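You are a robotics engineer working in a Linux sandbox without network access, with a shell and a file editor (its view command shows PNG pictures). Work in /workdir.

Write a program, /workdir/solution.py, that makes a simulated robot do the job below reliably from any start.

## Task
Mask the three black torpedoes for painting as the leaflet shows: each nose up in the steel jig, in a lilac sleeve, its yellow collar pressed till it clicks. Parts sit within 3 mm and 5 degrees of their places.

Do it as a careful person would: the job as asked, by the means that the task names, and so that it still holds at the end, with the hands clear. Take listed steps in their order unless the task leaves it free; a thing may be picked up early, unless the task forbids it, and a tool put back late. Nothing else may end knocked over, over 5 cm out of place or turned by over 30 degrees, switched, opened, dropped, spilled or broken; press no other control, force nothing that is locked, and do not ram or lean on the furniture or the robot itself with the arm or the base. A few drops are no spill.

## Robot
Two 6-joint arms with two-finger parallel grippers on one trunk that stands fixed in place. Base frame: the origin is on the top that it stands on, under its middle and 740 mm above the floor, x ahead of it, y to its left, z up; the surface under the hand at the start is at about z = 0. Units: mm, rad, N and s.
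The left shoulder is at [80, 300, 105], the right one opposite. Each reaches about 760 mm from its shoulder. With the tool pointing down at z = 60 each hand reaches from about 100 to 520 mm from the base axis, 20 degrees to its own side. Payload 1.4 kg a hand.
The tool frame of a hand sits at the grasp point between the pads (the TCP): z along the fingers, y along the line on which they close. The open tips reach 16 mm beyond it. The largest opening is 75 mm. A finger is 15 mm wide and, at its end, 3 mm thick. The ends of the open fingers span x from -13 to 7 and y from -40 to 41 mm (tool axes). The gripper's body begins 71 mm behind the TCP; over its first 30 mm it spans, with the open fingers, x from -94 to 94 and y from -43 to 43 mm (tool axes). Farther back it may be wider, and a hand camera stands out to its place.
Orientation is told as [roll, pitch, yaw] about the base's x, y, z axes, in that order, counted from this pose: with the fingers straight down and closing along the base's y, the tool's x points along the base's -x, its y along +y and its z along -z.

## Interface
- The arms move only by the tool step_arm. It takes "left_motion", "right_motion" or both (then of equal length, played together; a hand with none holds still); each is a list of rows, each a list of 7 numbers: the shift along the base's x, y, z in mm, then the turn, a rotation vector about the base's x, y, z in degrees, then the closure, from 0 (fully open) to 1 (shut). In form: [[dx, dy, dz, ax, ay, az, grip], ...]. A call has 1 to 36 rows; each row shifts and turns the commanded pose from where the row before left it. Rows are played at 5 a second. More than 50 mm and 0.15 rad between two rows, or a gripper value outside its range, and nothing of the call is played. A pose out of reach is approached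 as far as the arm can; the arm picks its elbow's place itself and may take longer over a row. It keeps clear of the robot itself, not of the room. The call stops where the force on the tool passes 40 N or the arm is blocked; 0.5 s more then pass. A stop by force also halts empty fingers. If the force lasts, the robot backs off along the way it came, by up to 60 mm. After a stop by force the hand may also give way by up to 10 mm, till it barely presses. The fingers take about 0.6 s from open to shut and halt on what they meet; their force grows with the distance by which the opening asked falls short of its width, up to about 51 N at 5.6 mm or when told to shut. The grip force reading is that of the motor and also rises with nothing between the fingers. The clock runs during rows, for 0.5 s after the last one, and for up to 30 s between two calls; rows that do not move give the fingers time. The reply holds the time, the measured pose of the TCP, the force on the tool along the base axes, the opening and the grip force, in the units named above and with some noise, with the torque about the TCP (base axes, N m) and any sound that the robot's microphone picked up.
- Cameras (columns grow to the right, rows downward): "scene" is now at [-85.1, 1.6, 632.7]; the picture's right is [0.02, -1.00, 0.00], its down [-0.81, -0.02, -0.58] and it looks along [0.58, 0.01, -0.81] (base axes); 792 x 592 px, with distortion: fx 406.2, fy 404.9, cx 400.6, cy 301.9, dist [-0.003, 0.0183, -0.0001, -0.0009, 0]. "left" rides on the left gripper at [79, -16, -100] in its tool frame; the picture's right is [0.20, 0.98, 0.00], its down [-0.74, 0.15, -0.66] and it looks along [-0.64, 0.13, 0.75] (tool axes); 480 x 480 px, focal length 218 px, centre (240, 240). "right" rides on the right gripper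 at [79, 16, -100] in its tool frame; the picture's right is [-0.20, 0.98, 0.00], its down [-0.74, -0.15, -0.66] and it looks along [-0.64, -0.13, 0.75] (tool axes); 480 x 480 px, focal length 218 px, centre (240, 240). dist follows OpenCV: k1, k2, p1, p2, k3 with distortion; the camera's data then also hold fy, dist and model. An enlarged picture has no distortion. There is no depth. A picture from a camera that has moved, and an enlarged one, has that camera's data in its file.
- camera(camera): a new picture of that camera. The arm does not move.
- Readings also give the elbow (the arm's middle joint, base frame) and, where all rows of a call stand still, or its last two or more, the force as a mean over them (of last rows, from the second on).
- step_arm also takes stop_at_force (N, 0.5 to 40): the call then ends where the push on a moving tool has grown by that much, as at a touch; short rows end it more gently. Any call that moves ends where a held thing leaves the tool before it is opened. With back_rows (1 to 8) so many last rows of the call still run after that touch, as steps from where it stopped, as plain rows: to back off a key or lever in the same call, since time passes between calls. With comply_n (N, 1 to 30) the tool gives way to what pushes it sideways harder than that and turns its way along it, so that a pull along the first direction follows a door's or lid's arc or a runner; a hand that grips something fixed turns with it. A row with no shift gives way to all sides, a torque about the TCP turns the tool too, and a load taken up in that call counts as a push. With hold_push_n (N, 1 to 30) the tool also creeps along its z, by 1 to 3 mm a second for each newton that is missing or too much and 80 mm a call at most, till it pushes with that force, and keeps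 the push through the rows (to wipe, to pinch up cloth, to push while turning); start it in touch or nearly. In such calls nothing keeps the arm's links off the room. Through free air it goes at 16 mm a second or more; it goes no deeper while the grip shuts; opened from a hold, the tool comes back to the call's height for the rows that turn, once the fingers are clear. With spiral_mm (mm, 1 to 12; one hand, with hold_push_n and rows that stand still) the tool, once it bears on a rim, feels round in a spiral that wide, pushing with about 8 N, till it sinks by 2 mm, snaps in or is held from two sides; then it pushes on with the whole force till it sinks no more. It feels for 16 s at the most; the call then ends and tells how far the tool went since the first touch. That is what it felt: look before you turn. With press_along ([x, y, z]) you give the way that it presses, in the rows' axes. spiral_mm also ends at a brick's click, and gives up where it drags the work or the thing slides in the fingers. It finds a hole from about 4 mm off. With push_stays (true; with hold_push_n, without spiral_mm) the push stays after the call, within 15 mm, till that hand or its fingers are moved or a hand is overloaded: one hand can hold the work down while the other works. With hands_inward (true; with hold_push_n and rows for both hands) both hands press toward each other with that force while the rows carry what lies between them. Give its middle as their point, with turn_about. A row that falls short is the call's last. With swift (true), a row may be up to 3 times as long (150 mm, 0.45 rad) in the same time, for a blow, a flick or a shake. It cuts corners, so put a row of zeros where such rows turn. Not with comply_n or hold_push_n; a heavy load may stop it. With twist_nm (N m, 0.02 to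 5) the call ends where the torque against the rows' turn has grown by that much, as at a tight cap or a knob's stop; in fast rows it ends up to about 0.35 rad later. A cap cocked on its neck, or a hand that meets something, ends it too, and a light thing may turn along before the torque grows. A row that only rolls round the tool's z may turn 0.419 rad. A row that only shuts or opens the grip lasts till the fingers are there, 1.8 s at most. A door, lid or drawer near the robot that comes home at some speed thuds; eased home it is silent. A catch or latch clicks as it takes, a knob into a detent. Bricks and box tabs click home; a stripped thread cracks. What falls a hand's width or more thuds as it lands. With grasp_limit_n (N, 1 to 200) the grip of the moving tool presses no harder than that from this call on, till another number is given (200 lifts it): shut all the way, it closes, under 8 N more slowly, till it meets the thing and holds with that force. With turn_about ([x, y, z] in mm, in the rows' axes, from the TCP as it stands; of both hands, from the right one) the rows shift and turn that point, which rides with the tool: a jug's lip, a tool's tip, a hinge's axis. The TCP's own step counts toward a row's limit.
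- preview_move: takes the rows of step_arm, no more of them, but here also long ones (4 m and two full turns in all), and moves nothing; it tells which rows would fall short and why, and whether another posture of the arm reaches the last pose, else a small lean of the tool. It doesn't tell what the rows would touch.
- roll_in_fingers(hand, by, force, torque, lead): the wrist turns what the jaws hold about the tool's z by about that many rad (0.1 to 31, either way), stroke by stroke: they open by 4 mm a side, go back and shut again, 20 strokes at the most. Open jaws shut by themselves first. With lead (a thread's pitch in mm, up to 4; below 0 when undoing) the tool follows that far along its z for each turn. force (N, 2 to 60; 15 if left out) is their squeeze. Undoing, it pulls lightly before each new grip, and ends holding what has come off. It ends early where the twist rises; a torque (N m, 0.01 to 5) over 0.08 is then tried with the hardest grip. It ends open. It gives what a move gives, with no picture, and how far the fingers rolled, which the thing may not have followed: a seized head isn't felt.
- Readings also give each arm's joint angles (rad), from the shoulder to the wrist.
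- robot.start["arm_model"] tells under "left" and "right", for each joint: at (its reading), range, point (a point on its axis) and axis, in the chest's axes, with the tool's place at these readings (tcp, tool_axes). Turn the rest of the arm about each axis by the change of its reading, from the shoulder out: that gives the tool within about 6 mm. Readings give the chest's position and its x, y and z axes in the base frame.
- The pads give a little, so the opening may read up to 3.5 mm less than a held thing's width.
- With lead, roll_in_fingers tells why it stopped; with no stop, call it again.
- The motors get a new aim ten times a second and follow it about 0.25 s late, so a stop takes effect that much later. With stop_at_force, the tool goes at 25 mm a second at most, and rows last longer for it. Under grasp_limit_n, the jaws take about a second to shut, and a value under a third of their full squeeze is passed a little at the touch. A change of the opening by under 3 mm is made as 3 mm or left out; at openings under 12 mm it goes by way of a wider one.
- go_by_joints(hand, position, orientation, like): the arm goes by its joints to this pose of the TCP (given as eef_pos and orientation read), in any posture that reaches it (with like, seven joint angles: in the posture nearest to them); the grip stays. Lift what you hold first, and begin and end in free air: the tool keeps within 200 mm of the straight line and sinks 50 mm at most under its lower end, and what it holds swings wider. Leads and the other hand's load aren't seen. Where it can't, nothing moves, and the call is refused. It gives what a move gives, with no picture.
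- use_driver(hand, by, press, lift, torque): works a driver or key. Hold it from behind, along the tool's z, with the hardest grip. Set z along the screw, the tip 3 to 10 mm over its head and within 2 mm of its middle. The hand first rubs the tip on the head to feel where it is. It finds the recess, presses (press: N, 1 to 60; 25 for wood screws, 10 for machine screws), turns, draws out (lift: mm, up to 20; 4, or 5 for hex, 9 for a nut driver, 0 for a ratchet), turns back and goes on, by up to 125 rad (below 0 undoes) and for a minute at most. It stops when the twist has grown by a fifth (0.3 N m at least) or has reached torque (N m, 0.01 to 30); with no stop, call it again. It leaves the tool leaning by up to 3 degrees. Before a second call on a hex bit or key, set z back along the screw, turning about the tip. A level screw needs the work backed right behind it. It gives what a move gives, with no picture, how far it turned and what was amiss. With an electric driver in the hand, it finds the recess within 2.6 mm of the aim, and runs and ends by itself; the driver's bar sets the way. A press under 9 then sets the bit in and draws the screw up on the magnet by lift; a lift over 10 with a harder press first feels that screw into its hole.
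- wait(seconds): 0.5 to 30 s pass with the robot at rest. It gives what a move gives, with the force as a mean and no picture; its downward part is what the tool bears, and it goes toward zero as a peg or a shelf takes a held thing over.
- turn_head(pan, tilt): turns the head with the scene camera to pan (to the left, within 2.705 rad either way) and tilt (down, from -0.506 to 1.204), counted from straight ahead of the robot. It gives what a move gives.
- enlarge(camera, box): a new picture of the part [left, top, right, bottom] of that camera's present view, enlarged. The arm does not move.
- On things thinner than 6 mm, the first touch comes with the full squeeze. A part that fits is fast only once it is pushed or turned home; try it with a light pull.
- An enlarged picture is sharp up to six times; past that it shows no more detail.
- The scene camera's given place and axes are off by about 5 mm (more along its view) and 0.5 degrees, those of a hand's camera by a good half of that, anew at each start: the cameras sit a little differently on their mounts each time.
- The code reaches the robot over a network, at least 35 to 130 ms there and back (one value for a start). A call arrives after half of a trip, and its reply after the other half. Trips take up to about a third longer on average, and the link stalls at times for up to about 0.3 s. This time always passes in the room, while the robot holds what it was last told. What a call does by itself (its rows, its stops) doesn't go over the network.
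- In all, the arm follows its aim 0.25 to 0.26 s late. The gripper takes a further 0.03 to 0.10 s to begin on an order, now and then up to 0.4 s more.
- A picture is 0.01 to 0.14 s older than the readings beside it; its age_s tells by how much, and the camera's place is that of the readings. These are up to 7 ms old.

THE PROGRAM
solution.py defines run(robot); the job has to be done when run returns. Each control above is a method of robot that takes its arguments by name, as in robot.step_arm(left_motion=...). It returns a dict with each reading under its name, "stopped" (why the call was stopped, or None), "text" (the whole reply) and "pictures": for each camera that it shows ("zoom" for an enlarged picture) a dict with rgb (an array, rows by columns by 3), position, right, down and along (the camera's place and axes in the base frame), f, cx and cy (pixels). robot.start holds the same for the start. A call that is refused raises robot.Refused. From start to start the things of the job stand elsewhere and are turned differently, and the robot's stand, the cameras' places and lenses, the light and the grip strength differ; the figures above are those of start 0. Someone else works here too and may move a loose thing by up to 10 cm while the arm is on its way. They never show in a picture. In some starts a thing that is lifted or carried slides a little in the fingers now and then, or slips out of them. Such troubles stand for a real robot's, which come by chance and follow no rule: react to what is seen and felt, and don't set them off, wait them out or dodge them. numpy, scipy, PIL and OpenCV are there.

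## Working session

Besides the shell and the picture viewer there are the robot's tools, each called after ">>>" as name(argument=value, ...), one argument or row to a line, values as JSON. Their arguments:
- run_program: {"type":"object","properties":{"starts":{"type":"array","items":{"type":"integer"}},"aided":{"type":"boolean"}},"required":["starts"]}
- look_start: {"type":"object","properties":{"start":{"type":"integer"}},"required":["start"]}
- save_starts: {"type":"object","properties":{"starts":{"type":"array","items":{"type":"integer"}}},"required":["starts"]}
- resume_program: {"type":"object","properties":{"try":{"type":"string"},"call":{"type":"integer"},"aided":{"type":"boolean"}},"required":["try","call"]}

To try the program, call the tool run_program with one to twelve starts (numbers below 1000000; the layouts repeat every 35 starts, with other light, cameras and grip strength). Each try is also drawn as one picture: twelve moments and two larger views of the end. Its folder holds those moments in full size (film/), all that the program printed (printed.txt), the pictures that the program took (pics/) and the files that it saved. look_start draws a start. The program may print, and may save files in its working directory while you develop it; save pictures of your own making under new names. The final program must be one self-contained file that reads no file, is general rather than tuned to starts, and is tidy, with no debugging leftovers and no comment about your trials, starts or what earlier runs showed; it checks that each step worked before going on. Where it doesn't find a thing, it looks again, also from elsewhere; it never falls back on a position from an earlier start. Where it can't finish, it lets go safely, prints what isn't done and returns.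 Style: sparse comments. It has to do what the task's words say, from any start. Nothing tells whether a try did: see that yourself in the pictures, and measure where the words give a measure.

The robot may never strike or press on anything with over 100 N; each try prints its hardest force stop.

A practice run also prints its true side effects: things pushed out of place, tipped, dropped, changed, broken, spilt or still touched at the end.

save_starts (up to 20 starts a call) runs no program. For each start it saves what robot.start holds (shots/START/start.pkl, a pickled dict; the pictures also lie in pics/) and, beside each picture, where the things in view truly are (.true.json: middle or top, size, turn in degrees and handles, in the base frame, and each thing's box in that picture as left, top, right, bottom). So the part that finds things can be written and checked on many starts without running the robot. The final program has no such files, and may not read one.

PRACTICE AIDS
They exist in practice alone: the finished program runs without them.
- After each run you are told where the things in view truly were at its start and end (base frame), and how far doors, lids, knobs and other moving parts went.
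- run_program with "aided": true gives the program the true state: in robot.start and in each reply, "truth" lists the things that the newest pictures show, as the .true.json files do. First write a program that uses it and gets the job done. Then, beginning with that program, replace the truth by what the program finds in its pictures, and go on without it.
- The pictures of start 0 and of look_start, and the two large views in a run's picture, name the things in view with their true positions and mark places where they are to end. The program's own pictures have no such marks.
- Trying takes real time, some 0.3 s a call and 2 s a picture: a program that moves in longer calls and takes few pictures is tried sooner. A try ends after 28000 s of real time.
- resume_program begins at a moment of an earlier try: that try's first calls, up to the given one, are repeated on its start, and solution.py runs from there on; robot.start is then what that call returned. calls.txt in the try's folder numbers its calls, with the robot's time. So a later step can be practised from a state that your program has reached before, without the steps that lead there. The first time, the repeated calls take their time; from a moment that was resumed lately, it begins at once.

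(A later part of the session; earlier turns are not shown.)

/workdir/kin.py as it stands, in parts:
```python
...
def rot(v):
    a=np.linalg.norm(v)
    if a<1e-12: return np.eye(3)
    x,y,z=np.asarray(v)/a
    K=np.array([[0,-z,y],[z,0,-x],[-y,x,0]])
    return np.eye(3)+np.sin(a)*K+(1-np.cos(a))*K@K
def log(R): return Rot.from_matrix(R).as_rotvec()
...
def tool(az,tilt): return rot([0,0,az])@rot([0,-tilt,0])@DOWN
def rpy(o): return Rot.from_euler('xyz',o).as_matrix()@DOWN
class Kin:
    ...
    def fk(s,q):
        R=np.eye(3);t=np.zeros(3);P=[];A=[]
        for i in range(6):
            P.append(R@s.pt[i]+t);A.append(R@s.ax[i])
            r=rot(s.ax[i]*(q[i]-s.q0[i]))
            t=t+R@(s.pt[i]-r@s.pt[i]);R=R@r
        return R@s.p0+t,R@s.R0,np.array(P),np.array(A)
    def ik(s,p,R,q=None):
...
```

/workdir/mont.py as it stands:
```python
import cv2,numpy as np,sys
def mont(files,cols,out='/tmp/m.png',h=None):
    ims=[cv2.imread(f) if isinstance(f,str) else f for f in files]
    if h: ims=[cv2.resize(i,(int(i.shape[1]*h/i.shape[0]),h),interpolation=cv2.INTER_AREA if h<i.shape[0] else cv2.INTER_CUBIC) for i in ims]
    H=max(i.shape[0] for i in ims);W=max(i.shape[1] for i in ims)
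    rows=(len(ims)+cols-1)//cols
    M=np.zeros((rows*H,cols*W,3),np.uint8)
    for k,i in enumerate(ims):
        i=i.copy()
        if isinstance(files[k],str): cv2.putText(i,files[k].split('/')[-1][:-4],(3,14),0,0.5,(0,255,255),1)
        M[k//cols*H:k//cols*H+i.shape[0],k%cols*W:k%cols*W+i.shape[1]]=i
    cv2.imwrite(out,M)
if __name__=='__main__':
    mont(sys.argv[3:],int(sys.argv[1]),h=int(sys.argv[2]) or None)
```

View /workdir/runs/003_start0/film.png

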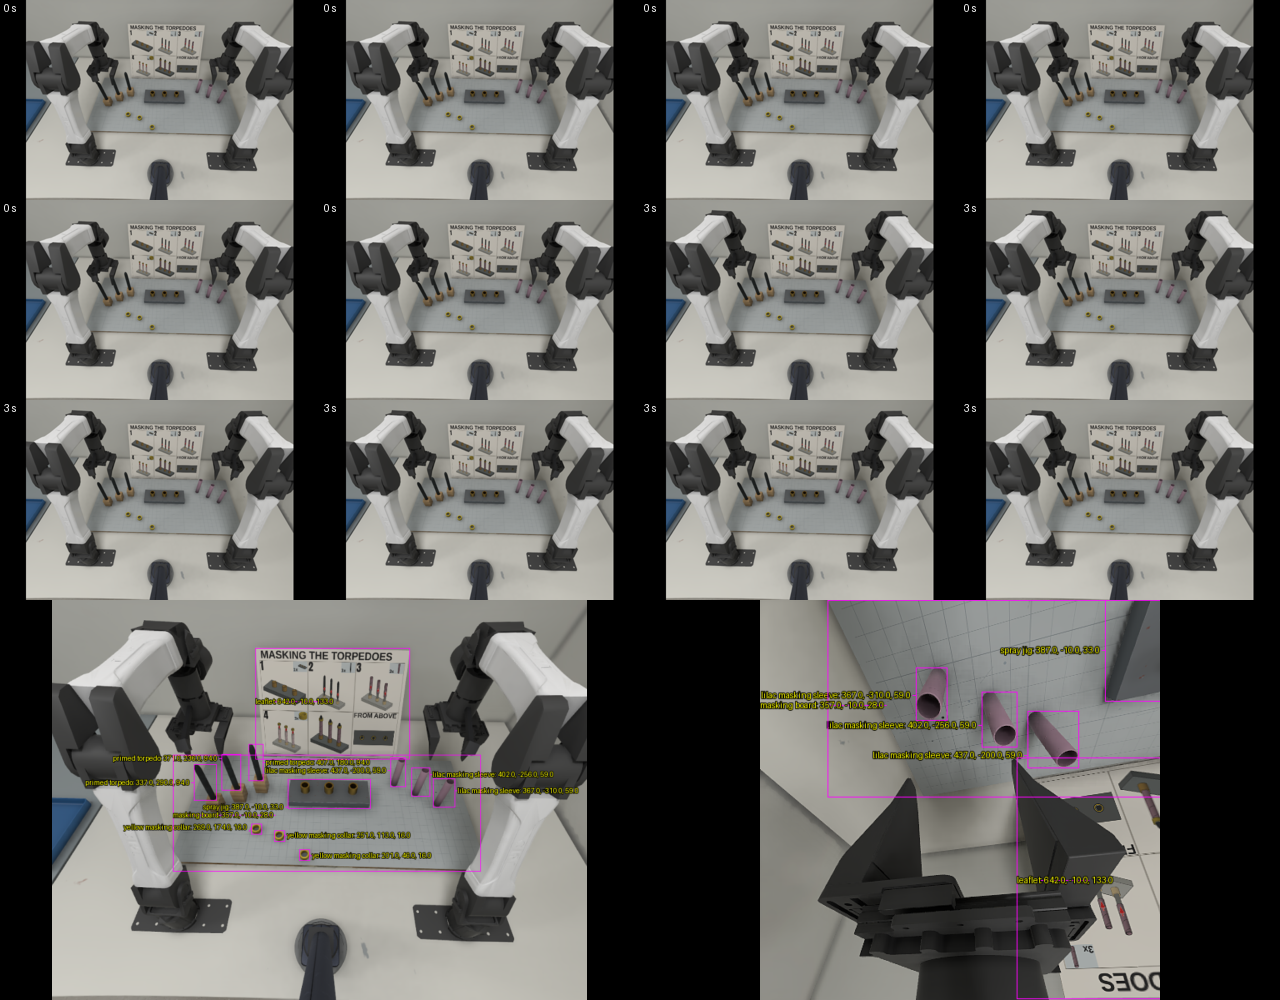

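```bash
cd /workdir && cat > explib.py <<'EOF'
import pickle,time
np.set_printoptions(precision=2,suppress=True,linewidth=170)
class Arm:
    def __init__(s,robot,side,LOG):
        s.robot=robot;s.side=side;s.k=Kin(robot.start,side);s.LOG=LOG
        s.read(robot.start);s.cp=s.p.copy();s.cR=s.R.copy();s.g=0
    def read(s,r):
        s.r=r;s.p=np.array(r[s.side+'_eef_pos']);s.R=rpy(r[s.side+'_orientation']);s.q=np.array(r[s.side+'_joint angles'])[J]
        s.F=np.array(r[s.side+'_ft_force']);s.gap=r[s.side+'_finger_gap']
    def move(s,p=None,R=None,step=25,still=0,g=None,**kw):
        p=s.cp if p is None else np.array(p,float);R=s.cR if R is None else R
        if g is not None: s.g=g
        d=p-s.cp;w=log(R@s.cR.T)
        n=int(max(1,np.ceil(np.linalg.norm(d)/step),np.ceil(np.linalg.norm(w)/(0.1*step/25))))
        n=min(n,36-still)
        rows=[[*(d/n),*np.degrees(w/n),s.g]]*n+[[0,0,0,0,0,0,s.g]]*still
        r=s.robot.step_arm(**{s.side+'_motion':[[float(x) for x in r] for r in rows]},**kw)
        s.cp=p.copy();s.cR=R.copy();s.read(r)
        s.LOG.append(('move',s.side,s.cp,s.cR,{k:v for k,v in r.items() if k!='pictures'}))
        extra=[l for l in r['text'].split('\n') if not l.startswith(('left_','right_','time_s','chest','head pan','left joints','right joints'))]
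        if extra or r['stopped']: print('   !!',r['stopped'],extra)
        return r
    def show(s,t=''):
        print(t,s.side,'cmd',s.cp,'err',s.p-s.cp,np.degrees(log(s.R@s.cR.T)),'dq',1000*(s.q-s.k.ik(s.cp,s.cR,s.q)[0]).round(4),'F',s.F,'gap',s.gap)
def pic(robot,LOG,cam,box=None,tag=''):
    t=time.time()
    r=robot.camera(camera=cam) if box is None else robot.enlarge(camera=cam,box=[int(b) for b in box])
    p=list(r['pictures'].values())[0]
    LOG.append(('pic',cam,tag,p,r.get('truth')))
    return p
def proj(p,P):
    d=np.array(P,float)-p['position'];z=d@p['along']
    return np.array([p['cx']+p['f']*(d@p['right'])/z, p['cy']+p['f']*(d@p['down'])/z])
EOF
cat > e1.py <<'EOF'
def run(robot):
    LOG=[('start',robot.start)]
    L=Arm(robot,'left',LOG);R=Arm(robot,'right',LOG)
    T=lambda a,t:tool(np.radians(a),np.radians(t))
    t0=time.time()
    for a in (L,R):
        a.move(a.cp+[0,0,25],step=8);a.show()
        a.move([400,a.cp[1],300],T(0,45));a.show()
    R.move([250,-520,300],T(-50,45));R.show()
    L.move([380,100,260],T(-30,50));L.show()
    for ax in range(3):
        for sg in (1,-1):
            for i in range(7):
                d=np.zeros(3);d[ax]=sg*2
                L.move(L.cp+d);L.show('s%d'%ax)
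    L.move(still=5);L.show('still')
    print(time.time()-t0);t0=time.time()
    robot.turn_head(pan=-0.2,tilt=0.9)
    sc=pic(robot,LOG,'scene')
    u=proj(sc,L.p-60*L.R[:,2]);pic(robot,LOG,'scene',[*(u-90),*(u+90)])
    L.move([250,520,300],T(50,45));L.show()
    sc=pic(robot,LOG,'scene')
    u=proj(sc,[387,-110,40]);pic(robot,LOG,'scene',[*(u-50),*(u+50)])
    print(time.time()-t0);t0=time.time()
    R.move([387,-175,260],T(25,45));R.show()
    for p,az,t in (([387,-175,150],25,45),([387,-110,150],30,45),([387,-45,150],40,45),([387,-45,150],10,45),([387,-110,150],0,45),([387,-110,150],-20,45),([387,-110,150],30,25),([387,-110,130],30,0),([387,-110,130],70,0),([387,-110,150],50,55),([300,-150,130],30,30),([320,-150,260],30,40),([387,-110,150],30,45)):
        R.move(p,T(az,t));R.show()
        pic(robot,LOG,'right',tag=(p,az,t))
    print(time.time()-t0);t0=time.time()
    R.move([330,-60,260],T(90,90));R.show()
    sc=pic(robot,LOG,'scene')
    u=proj(sc,R.p-60*R.R[:,2]);pic(robot,LOG,'scene',[*(u-80),*(u+80)])
    for roll in (-42,48):
        R.move(R=T(90,90)@rot([0,0,np.radians(roll)]));R.show()
        pic(robot,LOG,'scene',[*(u-80),*(u+80)])
        R.move(g=0.8,still=2);R.show()
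        pic(robot,LOG,'scene',[*(u-80),*(u+80)])
        pic(robot,LOG,'right')
        R.move(g=0,still=2);R.show()
    pickle.dump(LOG,open('log.pkl','wb'))
EOF
cat kin.py explib.py e1.py > solution.py
```

```text
(no output)
```

>>> run_program(
  starts=[2],
  aided=true,
)

```text
start 2: the program ran to its end; ended at 100 s after 97 calls; force stops 0; side effects: none; picture: runs/004_start2/film.png
truly, at the start (base frame, mm): primed torpedo middle [407.0, 80.0, 94.0], turned -90.0 degrees; lilac masking sleeve middle [437.0, -300.0, 59.0], turned -90.0 degrees; primed torpedo middle [372.0, 135.0, 94.0], turned -90.0 degrees; lilac masking sleeve middle [402.0, -355.0, 59.0], turned -90.0 degrees; primed torpedo middle [337.0, 190.0, 94.0], turned -90.0 degrees; lilac masking sleeve middle [367.0, -410.0, 59.0], turned -90.0 degrees; yellow masking collar middle [258.0, -348.0, 16.0], turned -93.0 degrees; yellow masking collar middle [226.0, -157.0, 16.0], turned -74.0 degrees; yellow masking collar middle [203.0, -213.0, 16.0], turned 36.0 degrees; spray jig middle [387.0, -110.0, 33.0], turned -90.0 degrees; masking board middle [357.0, -110.0, 28.0], turned -90.0 degrees; leaflet middle [642.0, -110.0, 133.0], turned -90.0 degrees; blue tray middle [247.0, 635.0, 13.0], turned -90.0 degrees
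truly, at the end (base frame, mm): primed torpedo middle [407.0, 80.0, 94.0], turned -90.0 degrees; lilac masking sleeve middle [437.0, -300.0, 59.0], turned -90.0 degrees; primed torpedo middle [372.0, 135.0, 94.0], turned -90.0 degrees; lilac masking sleeve middle [402.0, -355.0, 59.0], turned -90.0 degrees; primed torpedo middle [337.0, 190.0, 94.0], turned -90.0 degrees; lilac masking sleeve middle [367.0, -410.0, 59.0], turned -90.0 degrees; yellow masking collar middle [258.0, -348.0, 16.0], turned -93.0 degrees; yellow masking collar middle [226.0, -157.0, 16.0], turned -74.0 degrees; yellow masking collar middle [203.0, -213.0, 16.0], turned 36.0 degrees; spray jig middle [387.0, -110.0, 33.0], turned -90.0 degrees; masking board middle [357.0, -110.0, 28.0], turned -90.0 degrees; blue tray middle [247.0, 635.0, 13.0], turned -90.0 degrees; leaflet middle [642.0, -110.0, 133.0], turned -90.0 degrees
ght cmd [387. -45. 150.] err [-4.1 -5.6 -5.1] [-0.47  0.9  -1.18] dq [ -1.8 -11.7  22.4   5.6  11.1  15. ] F [-2.9 -2.5 -2.6] gap 75.1
 right cmd [387. -45. 150.] err [-0.5  0.5 -0.4] [ 0.4  -0.13  1.88] dq [ -6.6 -12.8  19.  -25.2 -26.2 -30.6] F [-2.  -3.  -2.1] gap 75.1
 right cmd [ 387. -110.  150.] err [ 4.8  7.5 -0.2] [ 0.45 -0.09  1.36] dq [  1.3  22.9 -19.3 -15.9 -17.7 -15.5] F [3.  2.1 1.2] gap 75.1
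 right cmd [ 387. -110.  150.] err [ 0.1  0.6 -1.2] [0.74 0.25 1.7 ] dq [ -8.4 -17.7  24.7 -35.1 -28.7 -36.9] F [-1.1 -3.4 -2.3] gap 75.1
 right cmd [ 387. -110.  150.] err [ 0.6 -0.4 -0.1] [ 0.17 -1.26 -1.63] dq [  5.4 -17.9  26.1 -29.4  20.8  27.3] F [-4.1 -1.  -3.2] gap 75.1
 right cmd [ 387. -110.  130.] err [ 4.7  3.4 -1.4] [ 1.44 -2.28 -0.2 ] dq [  1.  -28.7  45.3 -62.2  -1.9   4.5] F [-5.2 -4.2 -2.6] gap 75.1
 right cmd [ 387. -110.  130.] err [  6.1   2.  -10.2] [ 0.11 -0.04 -2.22] dq [ -8.5  26.3  -0.4 -27.5  -1.9  30.2] F [5.1 2.5 0.1] gap 75.1
 right cmd [ 387. -110.  150.] err [-3.1 -2.9 -8.8] [-2.4   1.77  0.36] dq [  4.5  19.  -14.2  47.3  15.5 -23.7] F [2.4 1.2 1.6] gap 75.1
 right cmd [ 300. -150.  130.] err [ 1.9  2.3 -7.8] [0.25 0.26 1.31] dq [ -5.2  13.   20.3 -32.6 -20.7 -22. ] F [ 0.7 -0.1 -2.7] gap 75.1
 right cmd [ 320. -150.  260.] err [2.5 2.6 0.6] [ 0.66 -1.33 -0.57] dq [  8.9 -11.7  18.2 -33.9  12.4  12.3] F [-2.5 -0.5 -2.7] gap 75.1
 right cmd [ 387. -110.  150.] err [-3.4 -4.9  1.8] [-0.62  0.92 -0.4 ] dq [ -7.1  -6.4 -13.3  38.5  -0.4  -0.5] F [-0.6  0.   1.2] gap 75.1
18.282366037368774
 right cmd [330. -60. 260.] err [ 0.7  1.2 -1.3] [-0.73  0.09 -1.19] dq [  9.6 -11.8  -6.2  57.9  30.5 -36.6] F [-0.2 -0.1  1.5] gap 75.1
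 right cmd [330. -60. 260.] err [ 1.8 -1.8 -1.5] [-0.4   2.42  0.21] dq [-11.1   9.3 -18.   30.8 -13.2  17.3] F [3.2 0.1 0.1] gap 75.1
 right cmd [330. -60. 260.] err [ 1.6 -1.8 -1.4] [-0.33  0.99 -0.06] dq [ -9.1   5.3 -11.   25.8  -9.2  -1.7] F [2.4 0.4 0.9] gap 15.2
 right cmd [330. -60. 260.] err [ 1.7 -1.9 -0.4] [-0.26  0.59  0.08] dq [-9.1  5.3 -9.  18.8 -9.2 -3.7] F [ 2.1 -0.9  1.2] gap 74.7
 right cmd [330. -60. 260.] err [-2.9  0.3 -4.7] [-0.37 -0.63  0.06] dq [  4.2  -9.1  12.   25.    4.1 -38.4] F [-3.9 -0.2 -1.8] gap 74.7
 right cmd [330. -60. 260.] err [-2.6  0.4 -2.6] [-0.29 -0.11  0.03] dq [  4.2  -9.1  10.   18.    2.1 -20.4] F [-3.2 -0.3 -0.7] gap 15.2
 right cmd [330. -60. 260.] err [-2.5  0.3 -2.5] [-0.2  -0.23  0.1 ] dq [  4.2  -9.1   8.   18.    2.1 -20.4] F [-3.1 -0.4 -1.3] gap 75.1
```

```bash
cd /workdir; D=$(ls -d runs/* | tail -1); ls $D $D/pics; cat $D/printed.txt
```

```text
runs/004_start2:
calls.txt
film
film.png
log.pkl
pics
printed.txt
solution.py

runs/004_start2/pics:
000_left.json
000_left.png
000_right.json
000_right.png
000_scene.json
000_scene.png
060_scene.json
060_scene.png
061_zoom.json
061_zoom.png
063_scene.json
063_scene.png
064_zoom.json
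064_zoom.png
068_right.json
068_right.png
070_right.json
070_right.png
072_right.json
072_right.png
074_right.json
074_right.png
077_right.json
077_right.png
079_right.json
079_right.png
081_right.json
081_right.png
084_right.json
084_right.png
086_right.json
086_right.png
089_right.json
089_right.png
091_right.json
091_right.png
093_right.json
093_right.png
096_right.json
096_right.png
098_scene.json
098_scene.png
099_zoom.json
099_zoom.png
101_zoom.json
101_zoom.png
103_zoom.json
103_zoom.png
104_right.json
104_right.png
108_zoom.json
108_zoom.png
111_zoom.json
111_zoom.png
112_right.json
112_right.png
 left cmd [397.6 294.2 138. ] err [-1.1  0.4 -2. ] [-0.06 -0.17  0.  ] dq [ -1.1  -9.4  21.6 -15.5  -0.7  -1.2] F [-4.9  0.3 -2.4] gap 75.1
 left cmd [400.  294.2 300. ] err [-3.3  0.4 -3.7] [-0.37  1.28  0.04] dq [-5.8  3.1  0.3 20.4 -9.   0.8] F [2.4 0.5 3.4] gap 75.1
 right cmd [ 398.2 -294.3  146.7] err [ 6.6  0.  -2.2] [ 0.04 -2.41 -0.06] dq [ -0.3 -15.7  23.8 -49.6  -1.6  -1.3] F [-4.3 -1.2 -2.3] gap 75.1
 right cmd [ 400.  -294.3  300. ] err [-3.   0.4 -1.3] [0.37 1.4  0.25] dq [ -3.4  11.2 -18.2  32.7  -8.8   0.1] F [2.5 0.3 5. ] gap 75.1
 right cmd [ 250. -520.  300.] err [-1.   3.2  0.9] [-0.51 -0.16  0.18] dq [  7.5 -15.7  10.9  -3.5   4.8  -0.3] F [0.5 0.2 0. ] gap 75.1
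 left cmd [380. 100. 260.] err [-3.2  6.   5.2] [-0.56  0.43  0.58] dq [-16.  -14.6 -10.   24.2 -14.1   6.5] F [0.6 0.7 2.5] gap 75.1
s0 left cmd [382. 100. 260.] err [-4.   5.8  6. ] [-0.69  0.04  0.55] dq [-12.1 -20.7  -2.8  18.3 -11.2   5. ] F [-0.9  0.4  0.7] gap 75.1
s0 left cmd [384. 100. 260.] err [-4.4  4.6  2.5] [-0.44  0.49  0.44] dq [ -8.3 -16.8   2.4  18.3  -8.3   7.4] F [-1.6  0.5 -0.5] gap 75.1
s0 left cmd [386. 100. 260.] err [-4.9  4.3  2. ] [-0.47  0.37  0.42] dq [ -6.6 -19.    7.7  15.2  -5.4   7.9] F [-1.6  0.9 -0.1] gap 75.1
s0 left cmd [388. 100. 260.] err [-5.5  3.9 -1.6] [-0.06  0.8   0.48] dq [ -2.8 -17.2  13.1  14.1  -2.5   9.2] F [-1.5  0.9 -0.9] gap 75.1
s0 left cmd [390. 100. 260.] err [-5.7  3.8 -4.4] [0.18 1.06 0.46] dq [ -0.1 -14.5  18.5  13.9   0.3   9.6] F [-2.3  1.4 -2.4] gap 75.1
s0 left cmd [392. 100. 260.] err [-6.4  3.3 -5.8] [0.35 1.29 0.39] dq [  1.5 -13.7  22.   14.7   3.1  10. ] F [-3.8  0.9 -2.8] gap 75.1
s0 left cmd [394. 100. 260.] err [-6.7  3.2 -5.5] [0.42 1.26 0.42] dq [  3.1 -15.   22.6  15.5   4.8  10.3] F [-3.   0.7 -4. ] gap 75.1
s0 left cmd [392. 100. 260.] err [-4.   2.6 -4.1] [0.33 1.11 0.3 ] dq [-0.5 -6.7 11.  12.7  2.1  8. ] F [-2.4  1.4 -1.2] gap 75.1
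s0 left cmd [390. 100. 260.] err [-2.3  2.3 -3.9] [0.28 1.01 0.3 ] dq [-2.1 -0.5  5.5 13.9 -0.7  5.6] F [-0.9  0.6 -0.2] gap 75.1
s0 left cmd [388. 100. 260.] err [-1.   1.2 -3.6] [0.34 0.97 0.22] dq [-2.8  5.8 -0.9 13.1 -2.5  3.2] F [ 2.2 -0.8  1.1] gap 75.1
s0 left cmd [386. 100. 260.] err [ 0.9  1.1 -3.6] [0.34 0.97 0.22] dq [-6.6 12.  -6.3 12.2 -5.4  0.9] F [ 1.3 -0.3  0.9] gap 75.1
s0 left cmd [384. 100. 260.] err [ 2.3  0.  -3.6] [0.34 0.97 0.1 ] dq [ -6.3  18.2 -11.6  11.3  -8.3  -1.6] F [ 1.4 -1.7  0.9] gap 75.1
s0 left cmd [382. 100. 260.] err [ 2.7 -0.9 -1.9] [ 0.26  0.82 -0.13] dq [ -5.1  19.3 -16.8  10.3  -9.2  -2. ] F [ 3.9 -0.8  3.9] gap 75.1
s0 left cmd [380. 100. 260.] err [ 2.9 -1.5 -1.7] [ 0.2   0.72 -0.3 ] dq [ -6.   20.4 -19.   10.2 -12.1  -4.5] F [ 3.1 -1.5  3. ] gap 75.1
s1 left cmd [380. 102. 260.] err [ 3.2 -2.4 -0.8] [ 0.08  0.66 -0.33] dq [ -2.9  22.4 -22.4   9.8  -9.5  -0.6] F [ 2.6 -2.3  3.5] gap 75.1
s1 left cmd [380. 104. 260.] err [ 1.9 -2.6 -1.9] [ 0.17  0.67 -0.13] dq [  1.2  19.3 -14.7   9.3  -4.8   1.3] F [ 2.8 -1.1  3.3] gap 75.1
s1 left cmd [380. 106. 260.] err [ 1.9 -3.7 -1. ] [ 0.08  0.66 -0.1 ] dq [  6.4  21.2 -17.9   8.8  -0.1   5.3] F [ 1.9 -3.2  2.8] gap 75.1
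s1 left cmd [380. 108. 260.] err [ 0.9 -3.7 -0.9] [0.02 0.56 0.13] dq [  6.6  16.  -16.1   8.2   3.7   9.3] F [ 2.2 -2.9  2.9] gap 75.1
s1 left cmd [380. 110. 260.] err [ 2.3 -2.2 -0.2] [-0.04  0.46  0.42] dq [  4.8  18.8 -19.2   7.6   6.5  12.3] F [ 3.7 -3.2  2.9] gap 75.1
s1 left cmd [380. 112. 260.] err [ 1.8 -2.7 -0.2] [-0.04  0.46  0.42] dq [  5.1  16.5 -17.3   7.    8.3  12.4] F [ 2.1 -2.4  2.8] gap 75.1
s1 left cmd [380. 114. 260.] err [ 2.2 -1.9  0. ] [-0.06  0.41  0.47] dq [  3.5  15.2 -16.3   6.4   7.2  11.5] F [ 2.4 -2.2  3.5] gap 75.1
s1 left cmd [380. 112. 260.] err [ 1.9 -0.2 -0.4] [-0.01  0.51  0.47] dq [ -1.9  11.5 -12.3   7.    2.3   7.4] F [ 2.1 -2.3  2.5] gap 75.1
s1 left cmd [380. 110. 260.] err [ 0.9  0.4 -0.3] [-0.04  0.46  0.3 ] dq [-2.2  7.7 -9.2  7.6 -2.5  5.3] F [ 2.1 -1.4  2.2] gap 75.1
s1 left cmd [380. 108. 260.] err [ 0.6  1.3 -0.4] [-0.03  0.46  0.07] dq [-5.4  4.  -6.1  8.2 -5.3  1.3] F [0.9 0.6 1.6] gap 75.1
s1 left cmd [380. 106. 260.] err [-0.3  1.9 -0.6] [-0.03  0.46 -0.1 ] dq [ -7.6   0.2  -2.9   8.8 -10.1  -2.8] F [ 2.3 -0.2  2.1] gap 75.1
s1 left cmd [380. 104. 260.] err [-1.6  1.5 -0.6] [ 0.03  0.42 -0.41] dq [ -5.8  -3.7   0.3   9.3 -12.8  -5.7] F [0.5 0.7 0.7] gap 75.1
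s1 left cmd [380. 102. 260.] err [-2.   3.  -0.8] [ 0.06  0.4  -0.48] dq [ -9.9  -7.6   3.6   8.8 -15.5  -9.6] F [ 0.3  0.6 -0.2] gap 75.1
s1 left cmd [380. 100. 260.] err [-2.7  3.8 -1. ] [ 0.13  0.37 -0.57] dq [-11.   -9.6   7.    9.2 -17.1 -11.5] F [-1.1  0.7 -1.2] gap 75.1
s2 left cmd [380. 100. 262.] err [-2.8  3.6 -2.9] [ 0.13  0.37 -0.57] dq [ -9.  -12.1  17.5   1.2 -15.1 -11.5] F [-0.9  2.4 -2.8] gap 75.1
s2 left cmd [380. 100. 264.] err [-2.2  2.7 -3. ] [ 0.04  0.22 -0.57] dq [ -7.  -12.7  23.1  -6.8 -14.1  -9.5] F [-3.3  2.8 -3.7] gap 75.1
s2 left cmd [380. 100. 266.] err [-0.8  1.2 -0.7] [-0.27 -0.33 -0.51] dq [ -6.  -14.3  19.9 -13.8 -14.1  -9.5] F [-3.3  2.2 -3.7] gap 75.1
s2 left cmd [380. 100. 268.] err [-0.2  1.   0.1] [-0.39 -0.46 -0.56] dq [ -7.  -11.1  14.6 -14.9 -14.1  -9.5] F [-3.   2.1 -4.8] gap 75.1
s2 left cmd [380. 100. 270.] err [-0.1  0.7 -0.1] [-0.39 -0.46 -0.56] dq [ -6.  -10.9  17.5 -16.  -14.1  -9.5] F [-2.9  2.7 -4.4] gap 75.1
s2 left cmd [380. 100. 272.] err [ 0.   0.8 -0.8] [-0.37 -0.34 -0.6 ] dq [ -6.  -11.7  17.5 -17.1 -14.1  -9.5] F [-1.9  2.  -4.7] gap 75.1
s2 left cmd [380. 100. 274.] err [-1.   1.2 -1.7] [-0.27 -0.33 -0.51] dq [ -6.  -12.7  23.6 -18.3 -12.1  -9.5] F [-2.6  2.5 -4.8] gap 75.1
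s2 left cmd [380. 100. 272.] err [-0.7  1.   1.2] [-0.27 -0.33 -0.51] dq [ -6.   -9.7  10.5  -8.1 -14.1  -9.5] F [-1.5  1.2 -2.2] gap 75.1
s2 left cmd [380. 100. 270.] err [-0.7  1.   3.2] [-0.27 -0.33 -0.51] dq [ -6.   -6.9  -0.5   0.  -14.1  -9.5] F [-0.5  0.9 -0.8] gap 75.1
s2 left cmd [380. 100. 268.] err [-0.9  0.8  5.1] [-0.27 -0.33 -0.51] dq [ -6.   -4.1 -11.4   8.1 -12.1  -7.5] F [-0.3  0.4  2.4] gap 75.1
s2 left cmd [380. 100. 266.] err [-1.6  1.6  2.8] [ 0.02  0.1  -0.53] dq [ -6.   -3.3 -11.1  16.2 -12.1  -9.5] F [ 1.6 -0.6  3.2] gap 75.1
s2 left cmd [380. 100. 264.] err [-1.2  1.5  2.6] [ 0.04  0.15 -0.41] dq [ -6.   -0.7 -12.9  15.2 -12.1  -9.5] F [1.2 0.3 2.5] gap 75.1
s2 left cmd [380. 100. 262.] err [-1.2  1.5  1.3] [ 0.19  0.47 -0.45] dq [ -6.    1.9 -11.5  16.2 -12.1  -7.5] F [ 2.2 -0.9  3. ] gap 75.1
s2 left cmd [380. 100. 260.] err [-0.8  1.2  1.5] [ 0.19  0.47 -0.45] dq [ -6.    4.4 -15.   19.2 -12.1  -7.5] F [ 1.2 -1.1  3.3] gap 75.1
still left cmd [380. 100. 260.] err [-0.7  1.1  1.5] [ 0.16  0.42 -0.51] dq [ -6.    4.4 -14.   17.2 -12.1  -7.5] F [ 2.2 -0.2  3.8] gap 75.1
25.1761634349823
 left cmd [250. 520. 300.] err [ 1.   0.7 -0.4] [-0.06 -0.21  0.5 ] dq [ 2.5  0.1  4.5 -7.8  4.9  9.7] F [-0.4 -2.2 -4.6] gap 75.1
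5.136491537094116
 right cmd [ 387. -175.  260.] err [-5.1 -6.8 -7. ] [-0.41  1.41 -1.6 ] dq [ -9.7 -12.   24.   13.6  10.9  15. ] F [-3.  -1.7 -3.3] gap 75.1
 right cmd [ 387. -175.  150.] err [-6.5 -3.8 -5.4] [-0.94  2.56 -0.62] dq [-1.7  7.3 -9.8 49.   6.9  6. ] F [ 3.5 -0.5  1.9] gap 75.1
 right cmd [ 387. -110.  150.] err [-5.4 -2.5 -4.3] [-0.55  1.1   0.91] dq [ -3.1  -4.4   9.7  17.5 -13.4 -11.5] F [-2.7 -2.2 -2.4] gap 75.1
 right cmd [387. -45. 150.] err [-4.1 -5.6 -5.1] [-0.47  0.9  -1.18] dq [ -1.8 -11.7  22.4   5.6  11.1  15. ] F [-2.9 -2.5 -2.6] gap 75.1
 right cmd [387. -45. 150.] err [-0.5  0.5 -0.4] [ 0.4  -0.13  1.88] dq [ -6.6 -12.8  19.  -25.2 -26.2 -30.6] F [-2.  -3.  -2.1] gap 75.1
 right cmd [ 387. -110.  150.] err [ 4.8  7.5 -0.2] [ 0.45 -0.09  1.36] dq [  1.3  22.9 -19.3 -15.9 -17.7 -15.5] F [3.  2.1 1.2] gap 75.1
 right cmd [ 387. -110.  150.] err [ 0.1  0.6 -1.2] [0.74 0.25 1.7 ] dq [ -8.4 -17.7  24.7 -35.1 -28.7 -36.9] F [-1.1 -3.4 -2.3] gap 75.1
 right cmd [ 387. -110.  150.] err [ 0.6 -0.4 -0.1] [ 0.17 -1.26 -1.63] dq [  5.4 -17.9  26.1 -29.4  20.8  27.3] F [-4.1 -1.  -3.2] gap 75.1
 right cmd [ 387. -110.  130.] err [ 4.7  3.4 -1.4] [ 1.44 -2.28 -0.2 ] dq [  1.  -28.7  45.3 -62.2  -1.9   4.5] F [-5.2 -4.2 -2.6] gap 75.1
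 right cmd [ 387. -110.  130.] err [  6.1   2.  -10.2] [ 0.11 -0.04 -2.22] dq [ -8.5  26.3  -0.4 -27.5  -1.9  30.2] F [5.1 2.5 0.1] gap 75.1
 right cmd [ 387. -110.  150.] err [-3.1 -2.9 -8.8] [-2.4   1.77  0.36] dq [  4.5  19.  -14.2  47.3  15.5 -23.7] F [2.4 1.2 1.6] gap 75.1
 right cmd [ 300. -150.  130.] err [ 1.9  2.3 -7.8] [0.25 0.26 1.31] dq [ -5.2  13.   20.3 -32.6 -20.7 -22. ] F [ 0.7 -0.1 -2.7] gap 75.1
 right cmd [ 320. -150.  260.] err [2.5 2.6 0.6] [ 0.66 -1.33 -0.57] dq [  8.9 -11.7  18.2 -33.9  12.4  12.3] F [-2.5 -0.5 -2.7] gap 75.1
 right cmd [ 387. -110.  150.] err [-3.4 -4.9  1.8] [-0.62  0.92 -0.4 ] dq [ -7.1  -6.4 -13.3  38.5  -0.4  -0.5] F [-0.6  0.   1.2] gap 75.1
18.282366037368774
 right cmd [330. -60. 260.] err [ 0.7  1.2 -1.3] [-0.73  0.09 -1.19] dq [  9.6 -11.8  -6.2  57.9  30.5 -36.6] F [-0.2 -0.1  1.5] gap 75.1
 right cmd [330. -60. 260.] err [ 1.8 -1.8 -1.5] [-0.4   2.42  0.21] dq [-11.1   9.3 -18.   30.8 -13.2  17.3] F [3.2 0.1 0.1] gap 75.1
 right cmd [330. -60. 260.] err [ 1.6 -1.8 -1.4] [-0.33  0.99 -0.06] dq [ -9.1   5.3 -11.   25.8  -9.2  -1.7] F [2.4 0.4 0.9] gap 15.2
 right cmd [330. -60. 260.] err [ 1.7 -1.9 -0.4] [-0.26  0.59  0.08] dq [-9.1  5.3 -9.  18.8 -9.2 -3.7] F [ 2.1 -0.9  1.2] gap 74.7
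 right cmd [330. -60. 260.] err [-2.9  0.3 -4.7] [-0.37 -0.63  0.06] dq [  4.2  -9.1  12.   25.    4.1 -38.4] F [-3.9 -0.2 -1.8] gap 74.7
 right cmd [330. -60. 260.] err [-2.6  0.4 -2.6] [-0.29 -0.11  0.03] dq [  4.2  -9.1  10.   18.    2.1 -20.4] F [-3.2 -0.3 -0.7] gap 15.2
 right cmd [330. -60. 260.] err [-2.5  0.3 -2.5] [-0.2  -0.23  0.1 ] dq [  4.2  -9.1   8.   18.    2.1 -20.4] F [-3.1 -0.4 -1.3] gap 75.1
```

```bash
cd /workdir && P=runs/004_start2/pics; python3 mont.py 4 400 $P/0{68,70,72,77,79,81,84,89,91,93}_right.png $P/1{04,12}_right.png; cp /tmp/m.png /tmp/m1.png; python3 mont.py 2 0 $P/{061,099,101,103,108,111}_zoom.png
```

```text
(no output)
```

View /tmp/m1.png

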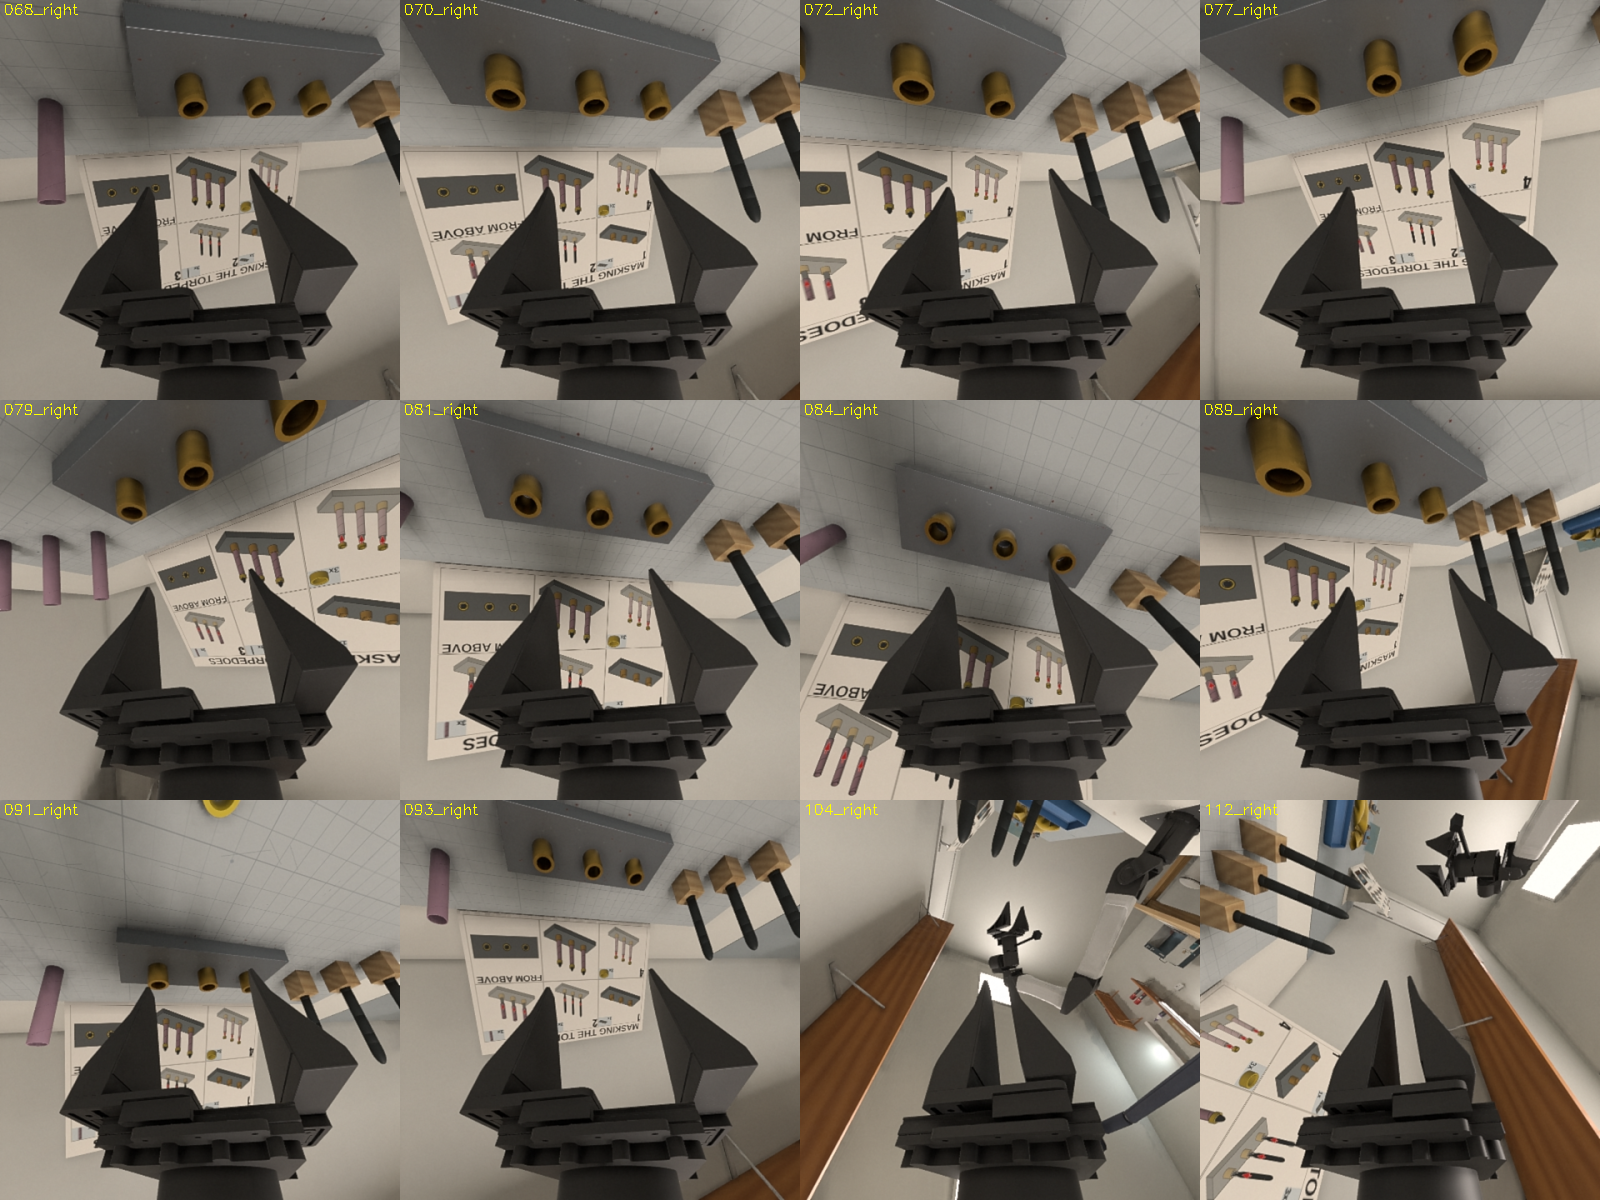

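View /tmp/m.png

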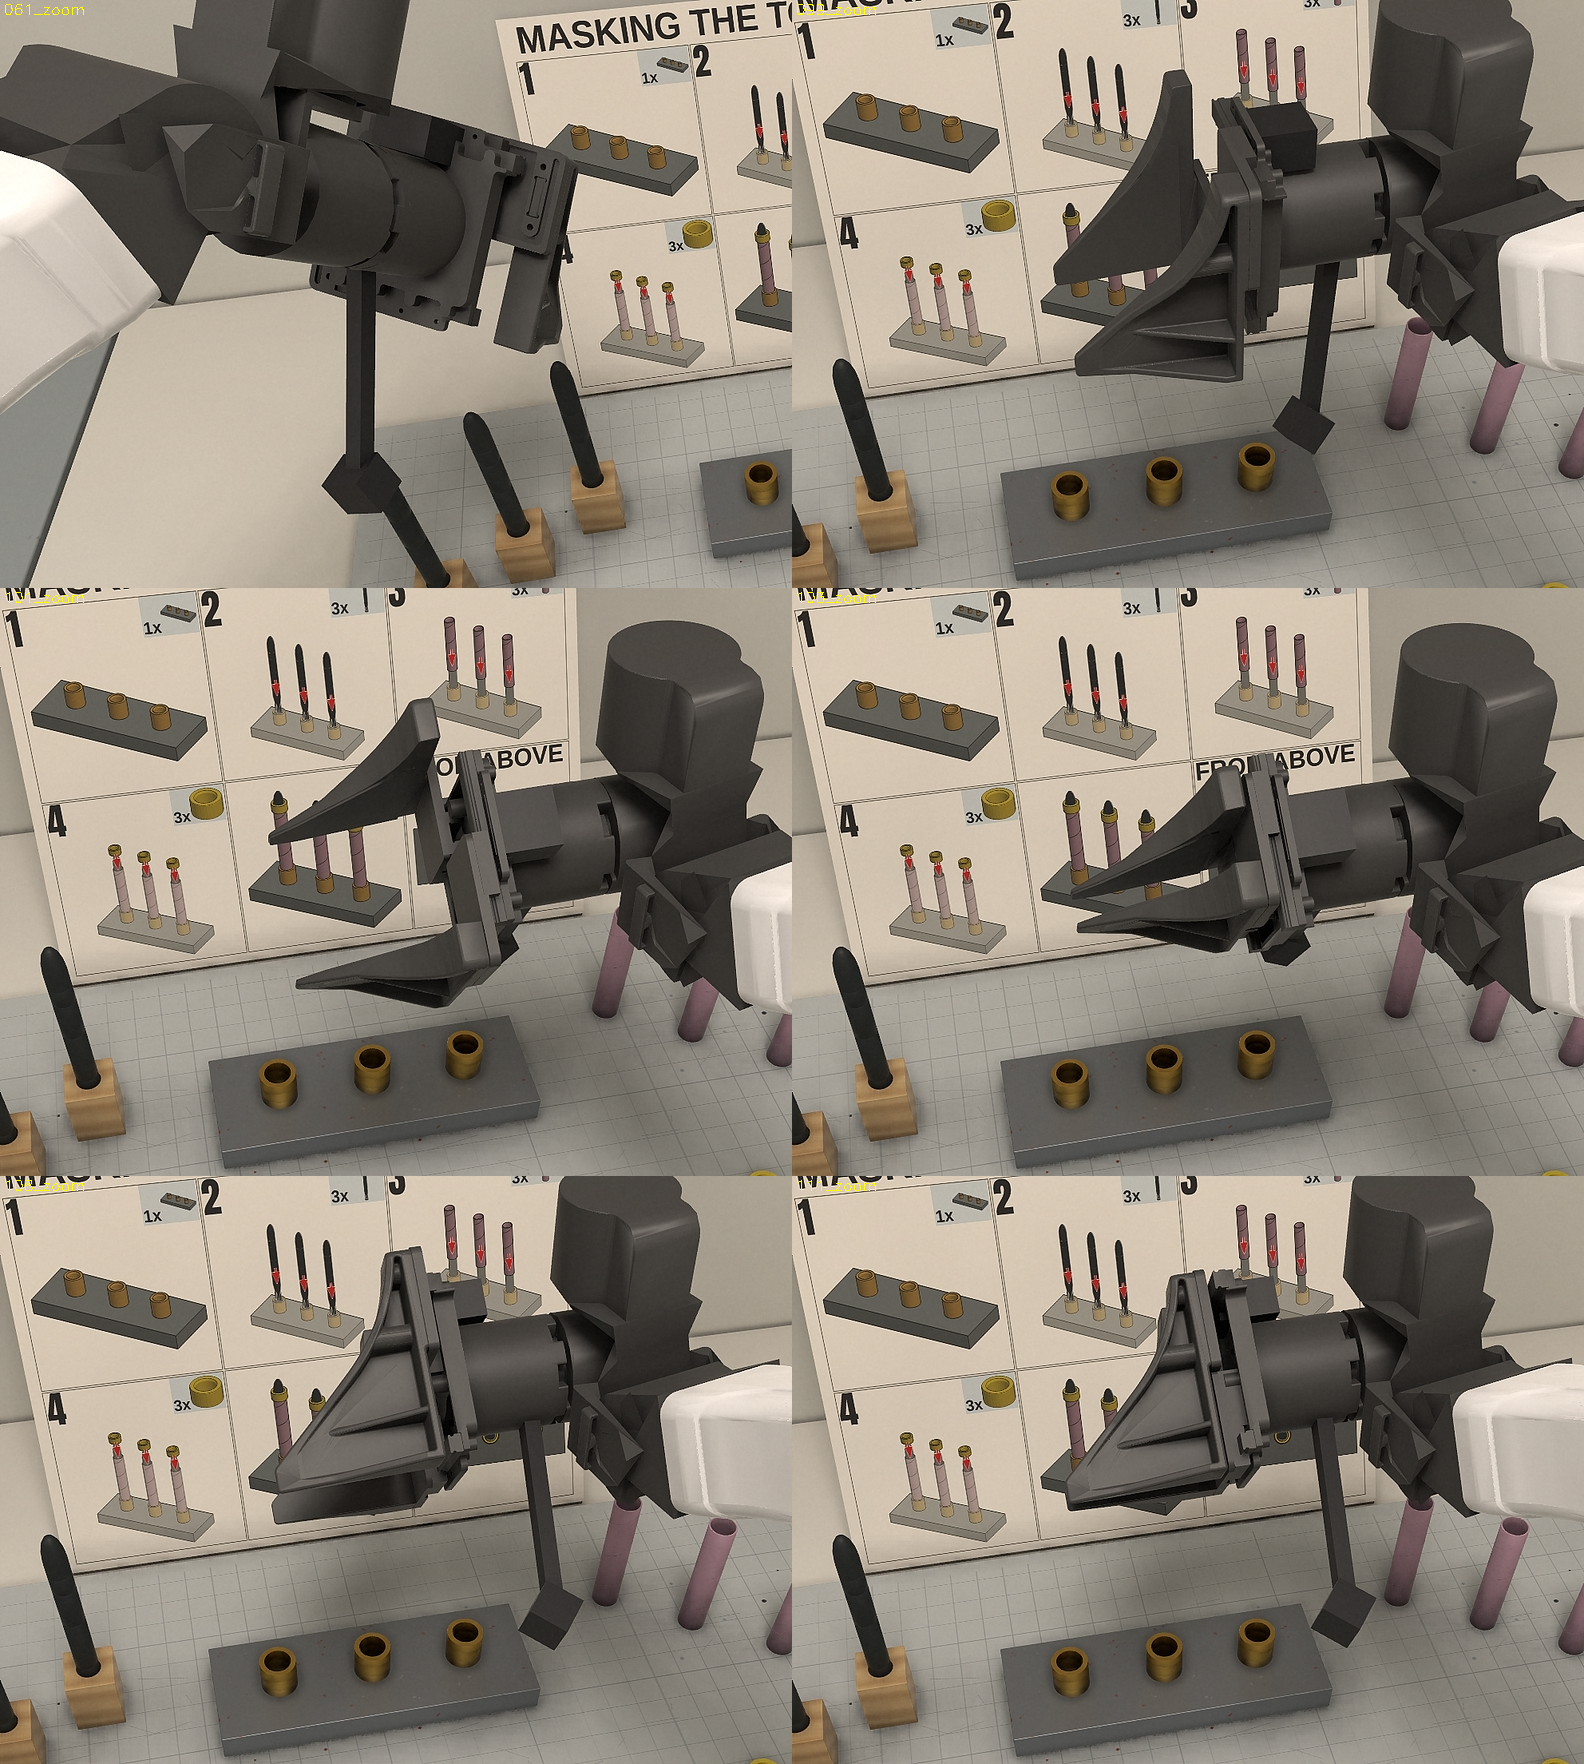

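```bash
cd /workdir && cat > /tmp/a1.py <<'EOF'
import sys; sys.path.insert(0,'/workdir')
from kin import *
import pickle,cv2
np.set_printoptions(precision=3,suppress=True,linewidth=160)
LOG=pickle.load(open('runs/004_start2/log.pkl','rb'))
st=LOG[0][1]
for side in('left','right'):
    k=Kin(st,side);X=[];Y=[]
    for e in LOG:
        if e[0]=='move' and e[1]==side:
            r=e[4];q=np.array(r[side+'_joint angles'])[J]
            qc=k.ik(e[2],e[3],q)[0]
            p,R,P,A=k.fk(q)
            tau=np.cross(A,p-P)@np.array(r[side+'_ft_force'])/1000+A@np.array(r[side+'_ft_torque'])
            X.append(q-qc);Y.append(tau)
    X=np.array(X);Y=np.array(Y)
    for j in range(6):
        c=np.polyfit(X[:,j],Y[:,j],1);print(side,j,c,np.std(Y[:,j]-np.polyval(c,X[:,j])),Y[:,j].min(),Y[:,j].max())
pics=[(i,e) for i,e in enumerate(LOG) if e[0]=='pic']
outs=[]
for n,ax,off in ((-3,0,37.5),(-6,1,0)):
    i,e=pics[n];p=e[3]
    r=[m for m in LOG[:i] if m[0]=='move'][-1][4]
    P=np.array(r['right_eef_pos']);R=rpy(r['right_orientation'])
    print((p['position']-P)@R)
    s=2.5
    zz,xx=np.meshgrid(np.arange(-270,40,1/s),np.arange(-150,130,1/s))
    L=np.stack([xx,xx*0+off,zz],-1) if ax==0 else np.stack([xx*0-30,xx,zz],-1)
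    d=L@R.T+P-p['position'];z=d@p['along']
    im=cv2.remap(p['rgb'],(p['cx']+p['f']*(d@p['right'])/z).astype('f4'),(p['cy']+p['f']*(d@p['down'])/z).astype('f4'),1)[:,:,::-1].copy()
    im=(255*(im/255)**0.7).astype('u1')
    for z in range(-260,40,20):
        for x in range(-140,130,20): cv2.circle(im,(int((z+270)*s),int((x+150)*s)),1,(0,0,255) if x and z else (0,255,0),-1)
        cv2.putText(im,str(z),(int((z+270)*s)-14,12),0,0.4,(0,255,255))
    for x in range(-140,130,20): cv2.putText(im,str(x),(0,int((x+150)*s)),0,0.4,(0,255,255))
    outs.append(im)
cv2.imwrite('/tmp/m.png',np.hstack(outs))
EOF
python3 /tmp/a1.py
```

```text
left 0 [33.517  0.105] 0.19258571656137757 -0.5446624787199018 0.6327874675159252
left 1 [-27.569  -0.089] 0.5001412629605074 -1.0023343457094154 1.180167693789674
left 2 [89.33  -0.064] 0.41465626030587555 -1.9369871795521767 2.150241997707971
left 3 [-45.993   0.294] 0.7356797798465471 -1.3322640726691246 1.3738975683230754
left 4 [-7.644 -0.045] 0.09746827262026195 -0.30278158421243073 0.21659010944715457
left 5 [ 7.268 -0.003] 0.03562629152759435 -0.12271201167573115 0.13209910136380634
right 0 [45.429 -0.032] 0.3139938702853822 -0.8218202143879838 0.8241725482502049
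right 1 [-16.621   0.098] 0.4585638997803895 -1.0506028998452914 0.9121831000605671
right 2 [59.026 -0.051] 0.5635791326516888 -1.8554067236085534 1.917837938102291
right 3 [-10.099   0.212] 0.7079878868782955 -1.4497066196257378 1.384162494743745
right 4 [-4.924  0.024] 0.25184578508373107 -0.5846869896891709 0.5180516227577885
right 5 [ 0.718 -0.013] 0.07637163021574506 -0.17715058520091595 0.12979548140575775
[ 44.205 558.773  42.162]
[-556.104   79.421   45.25 ]
```

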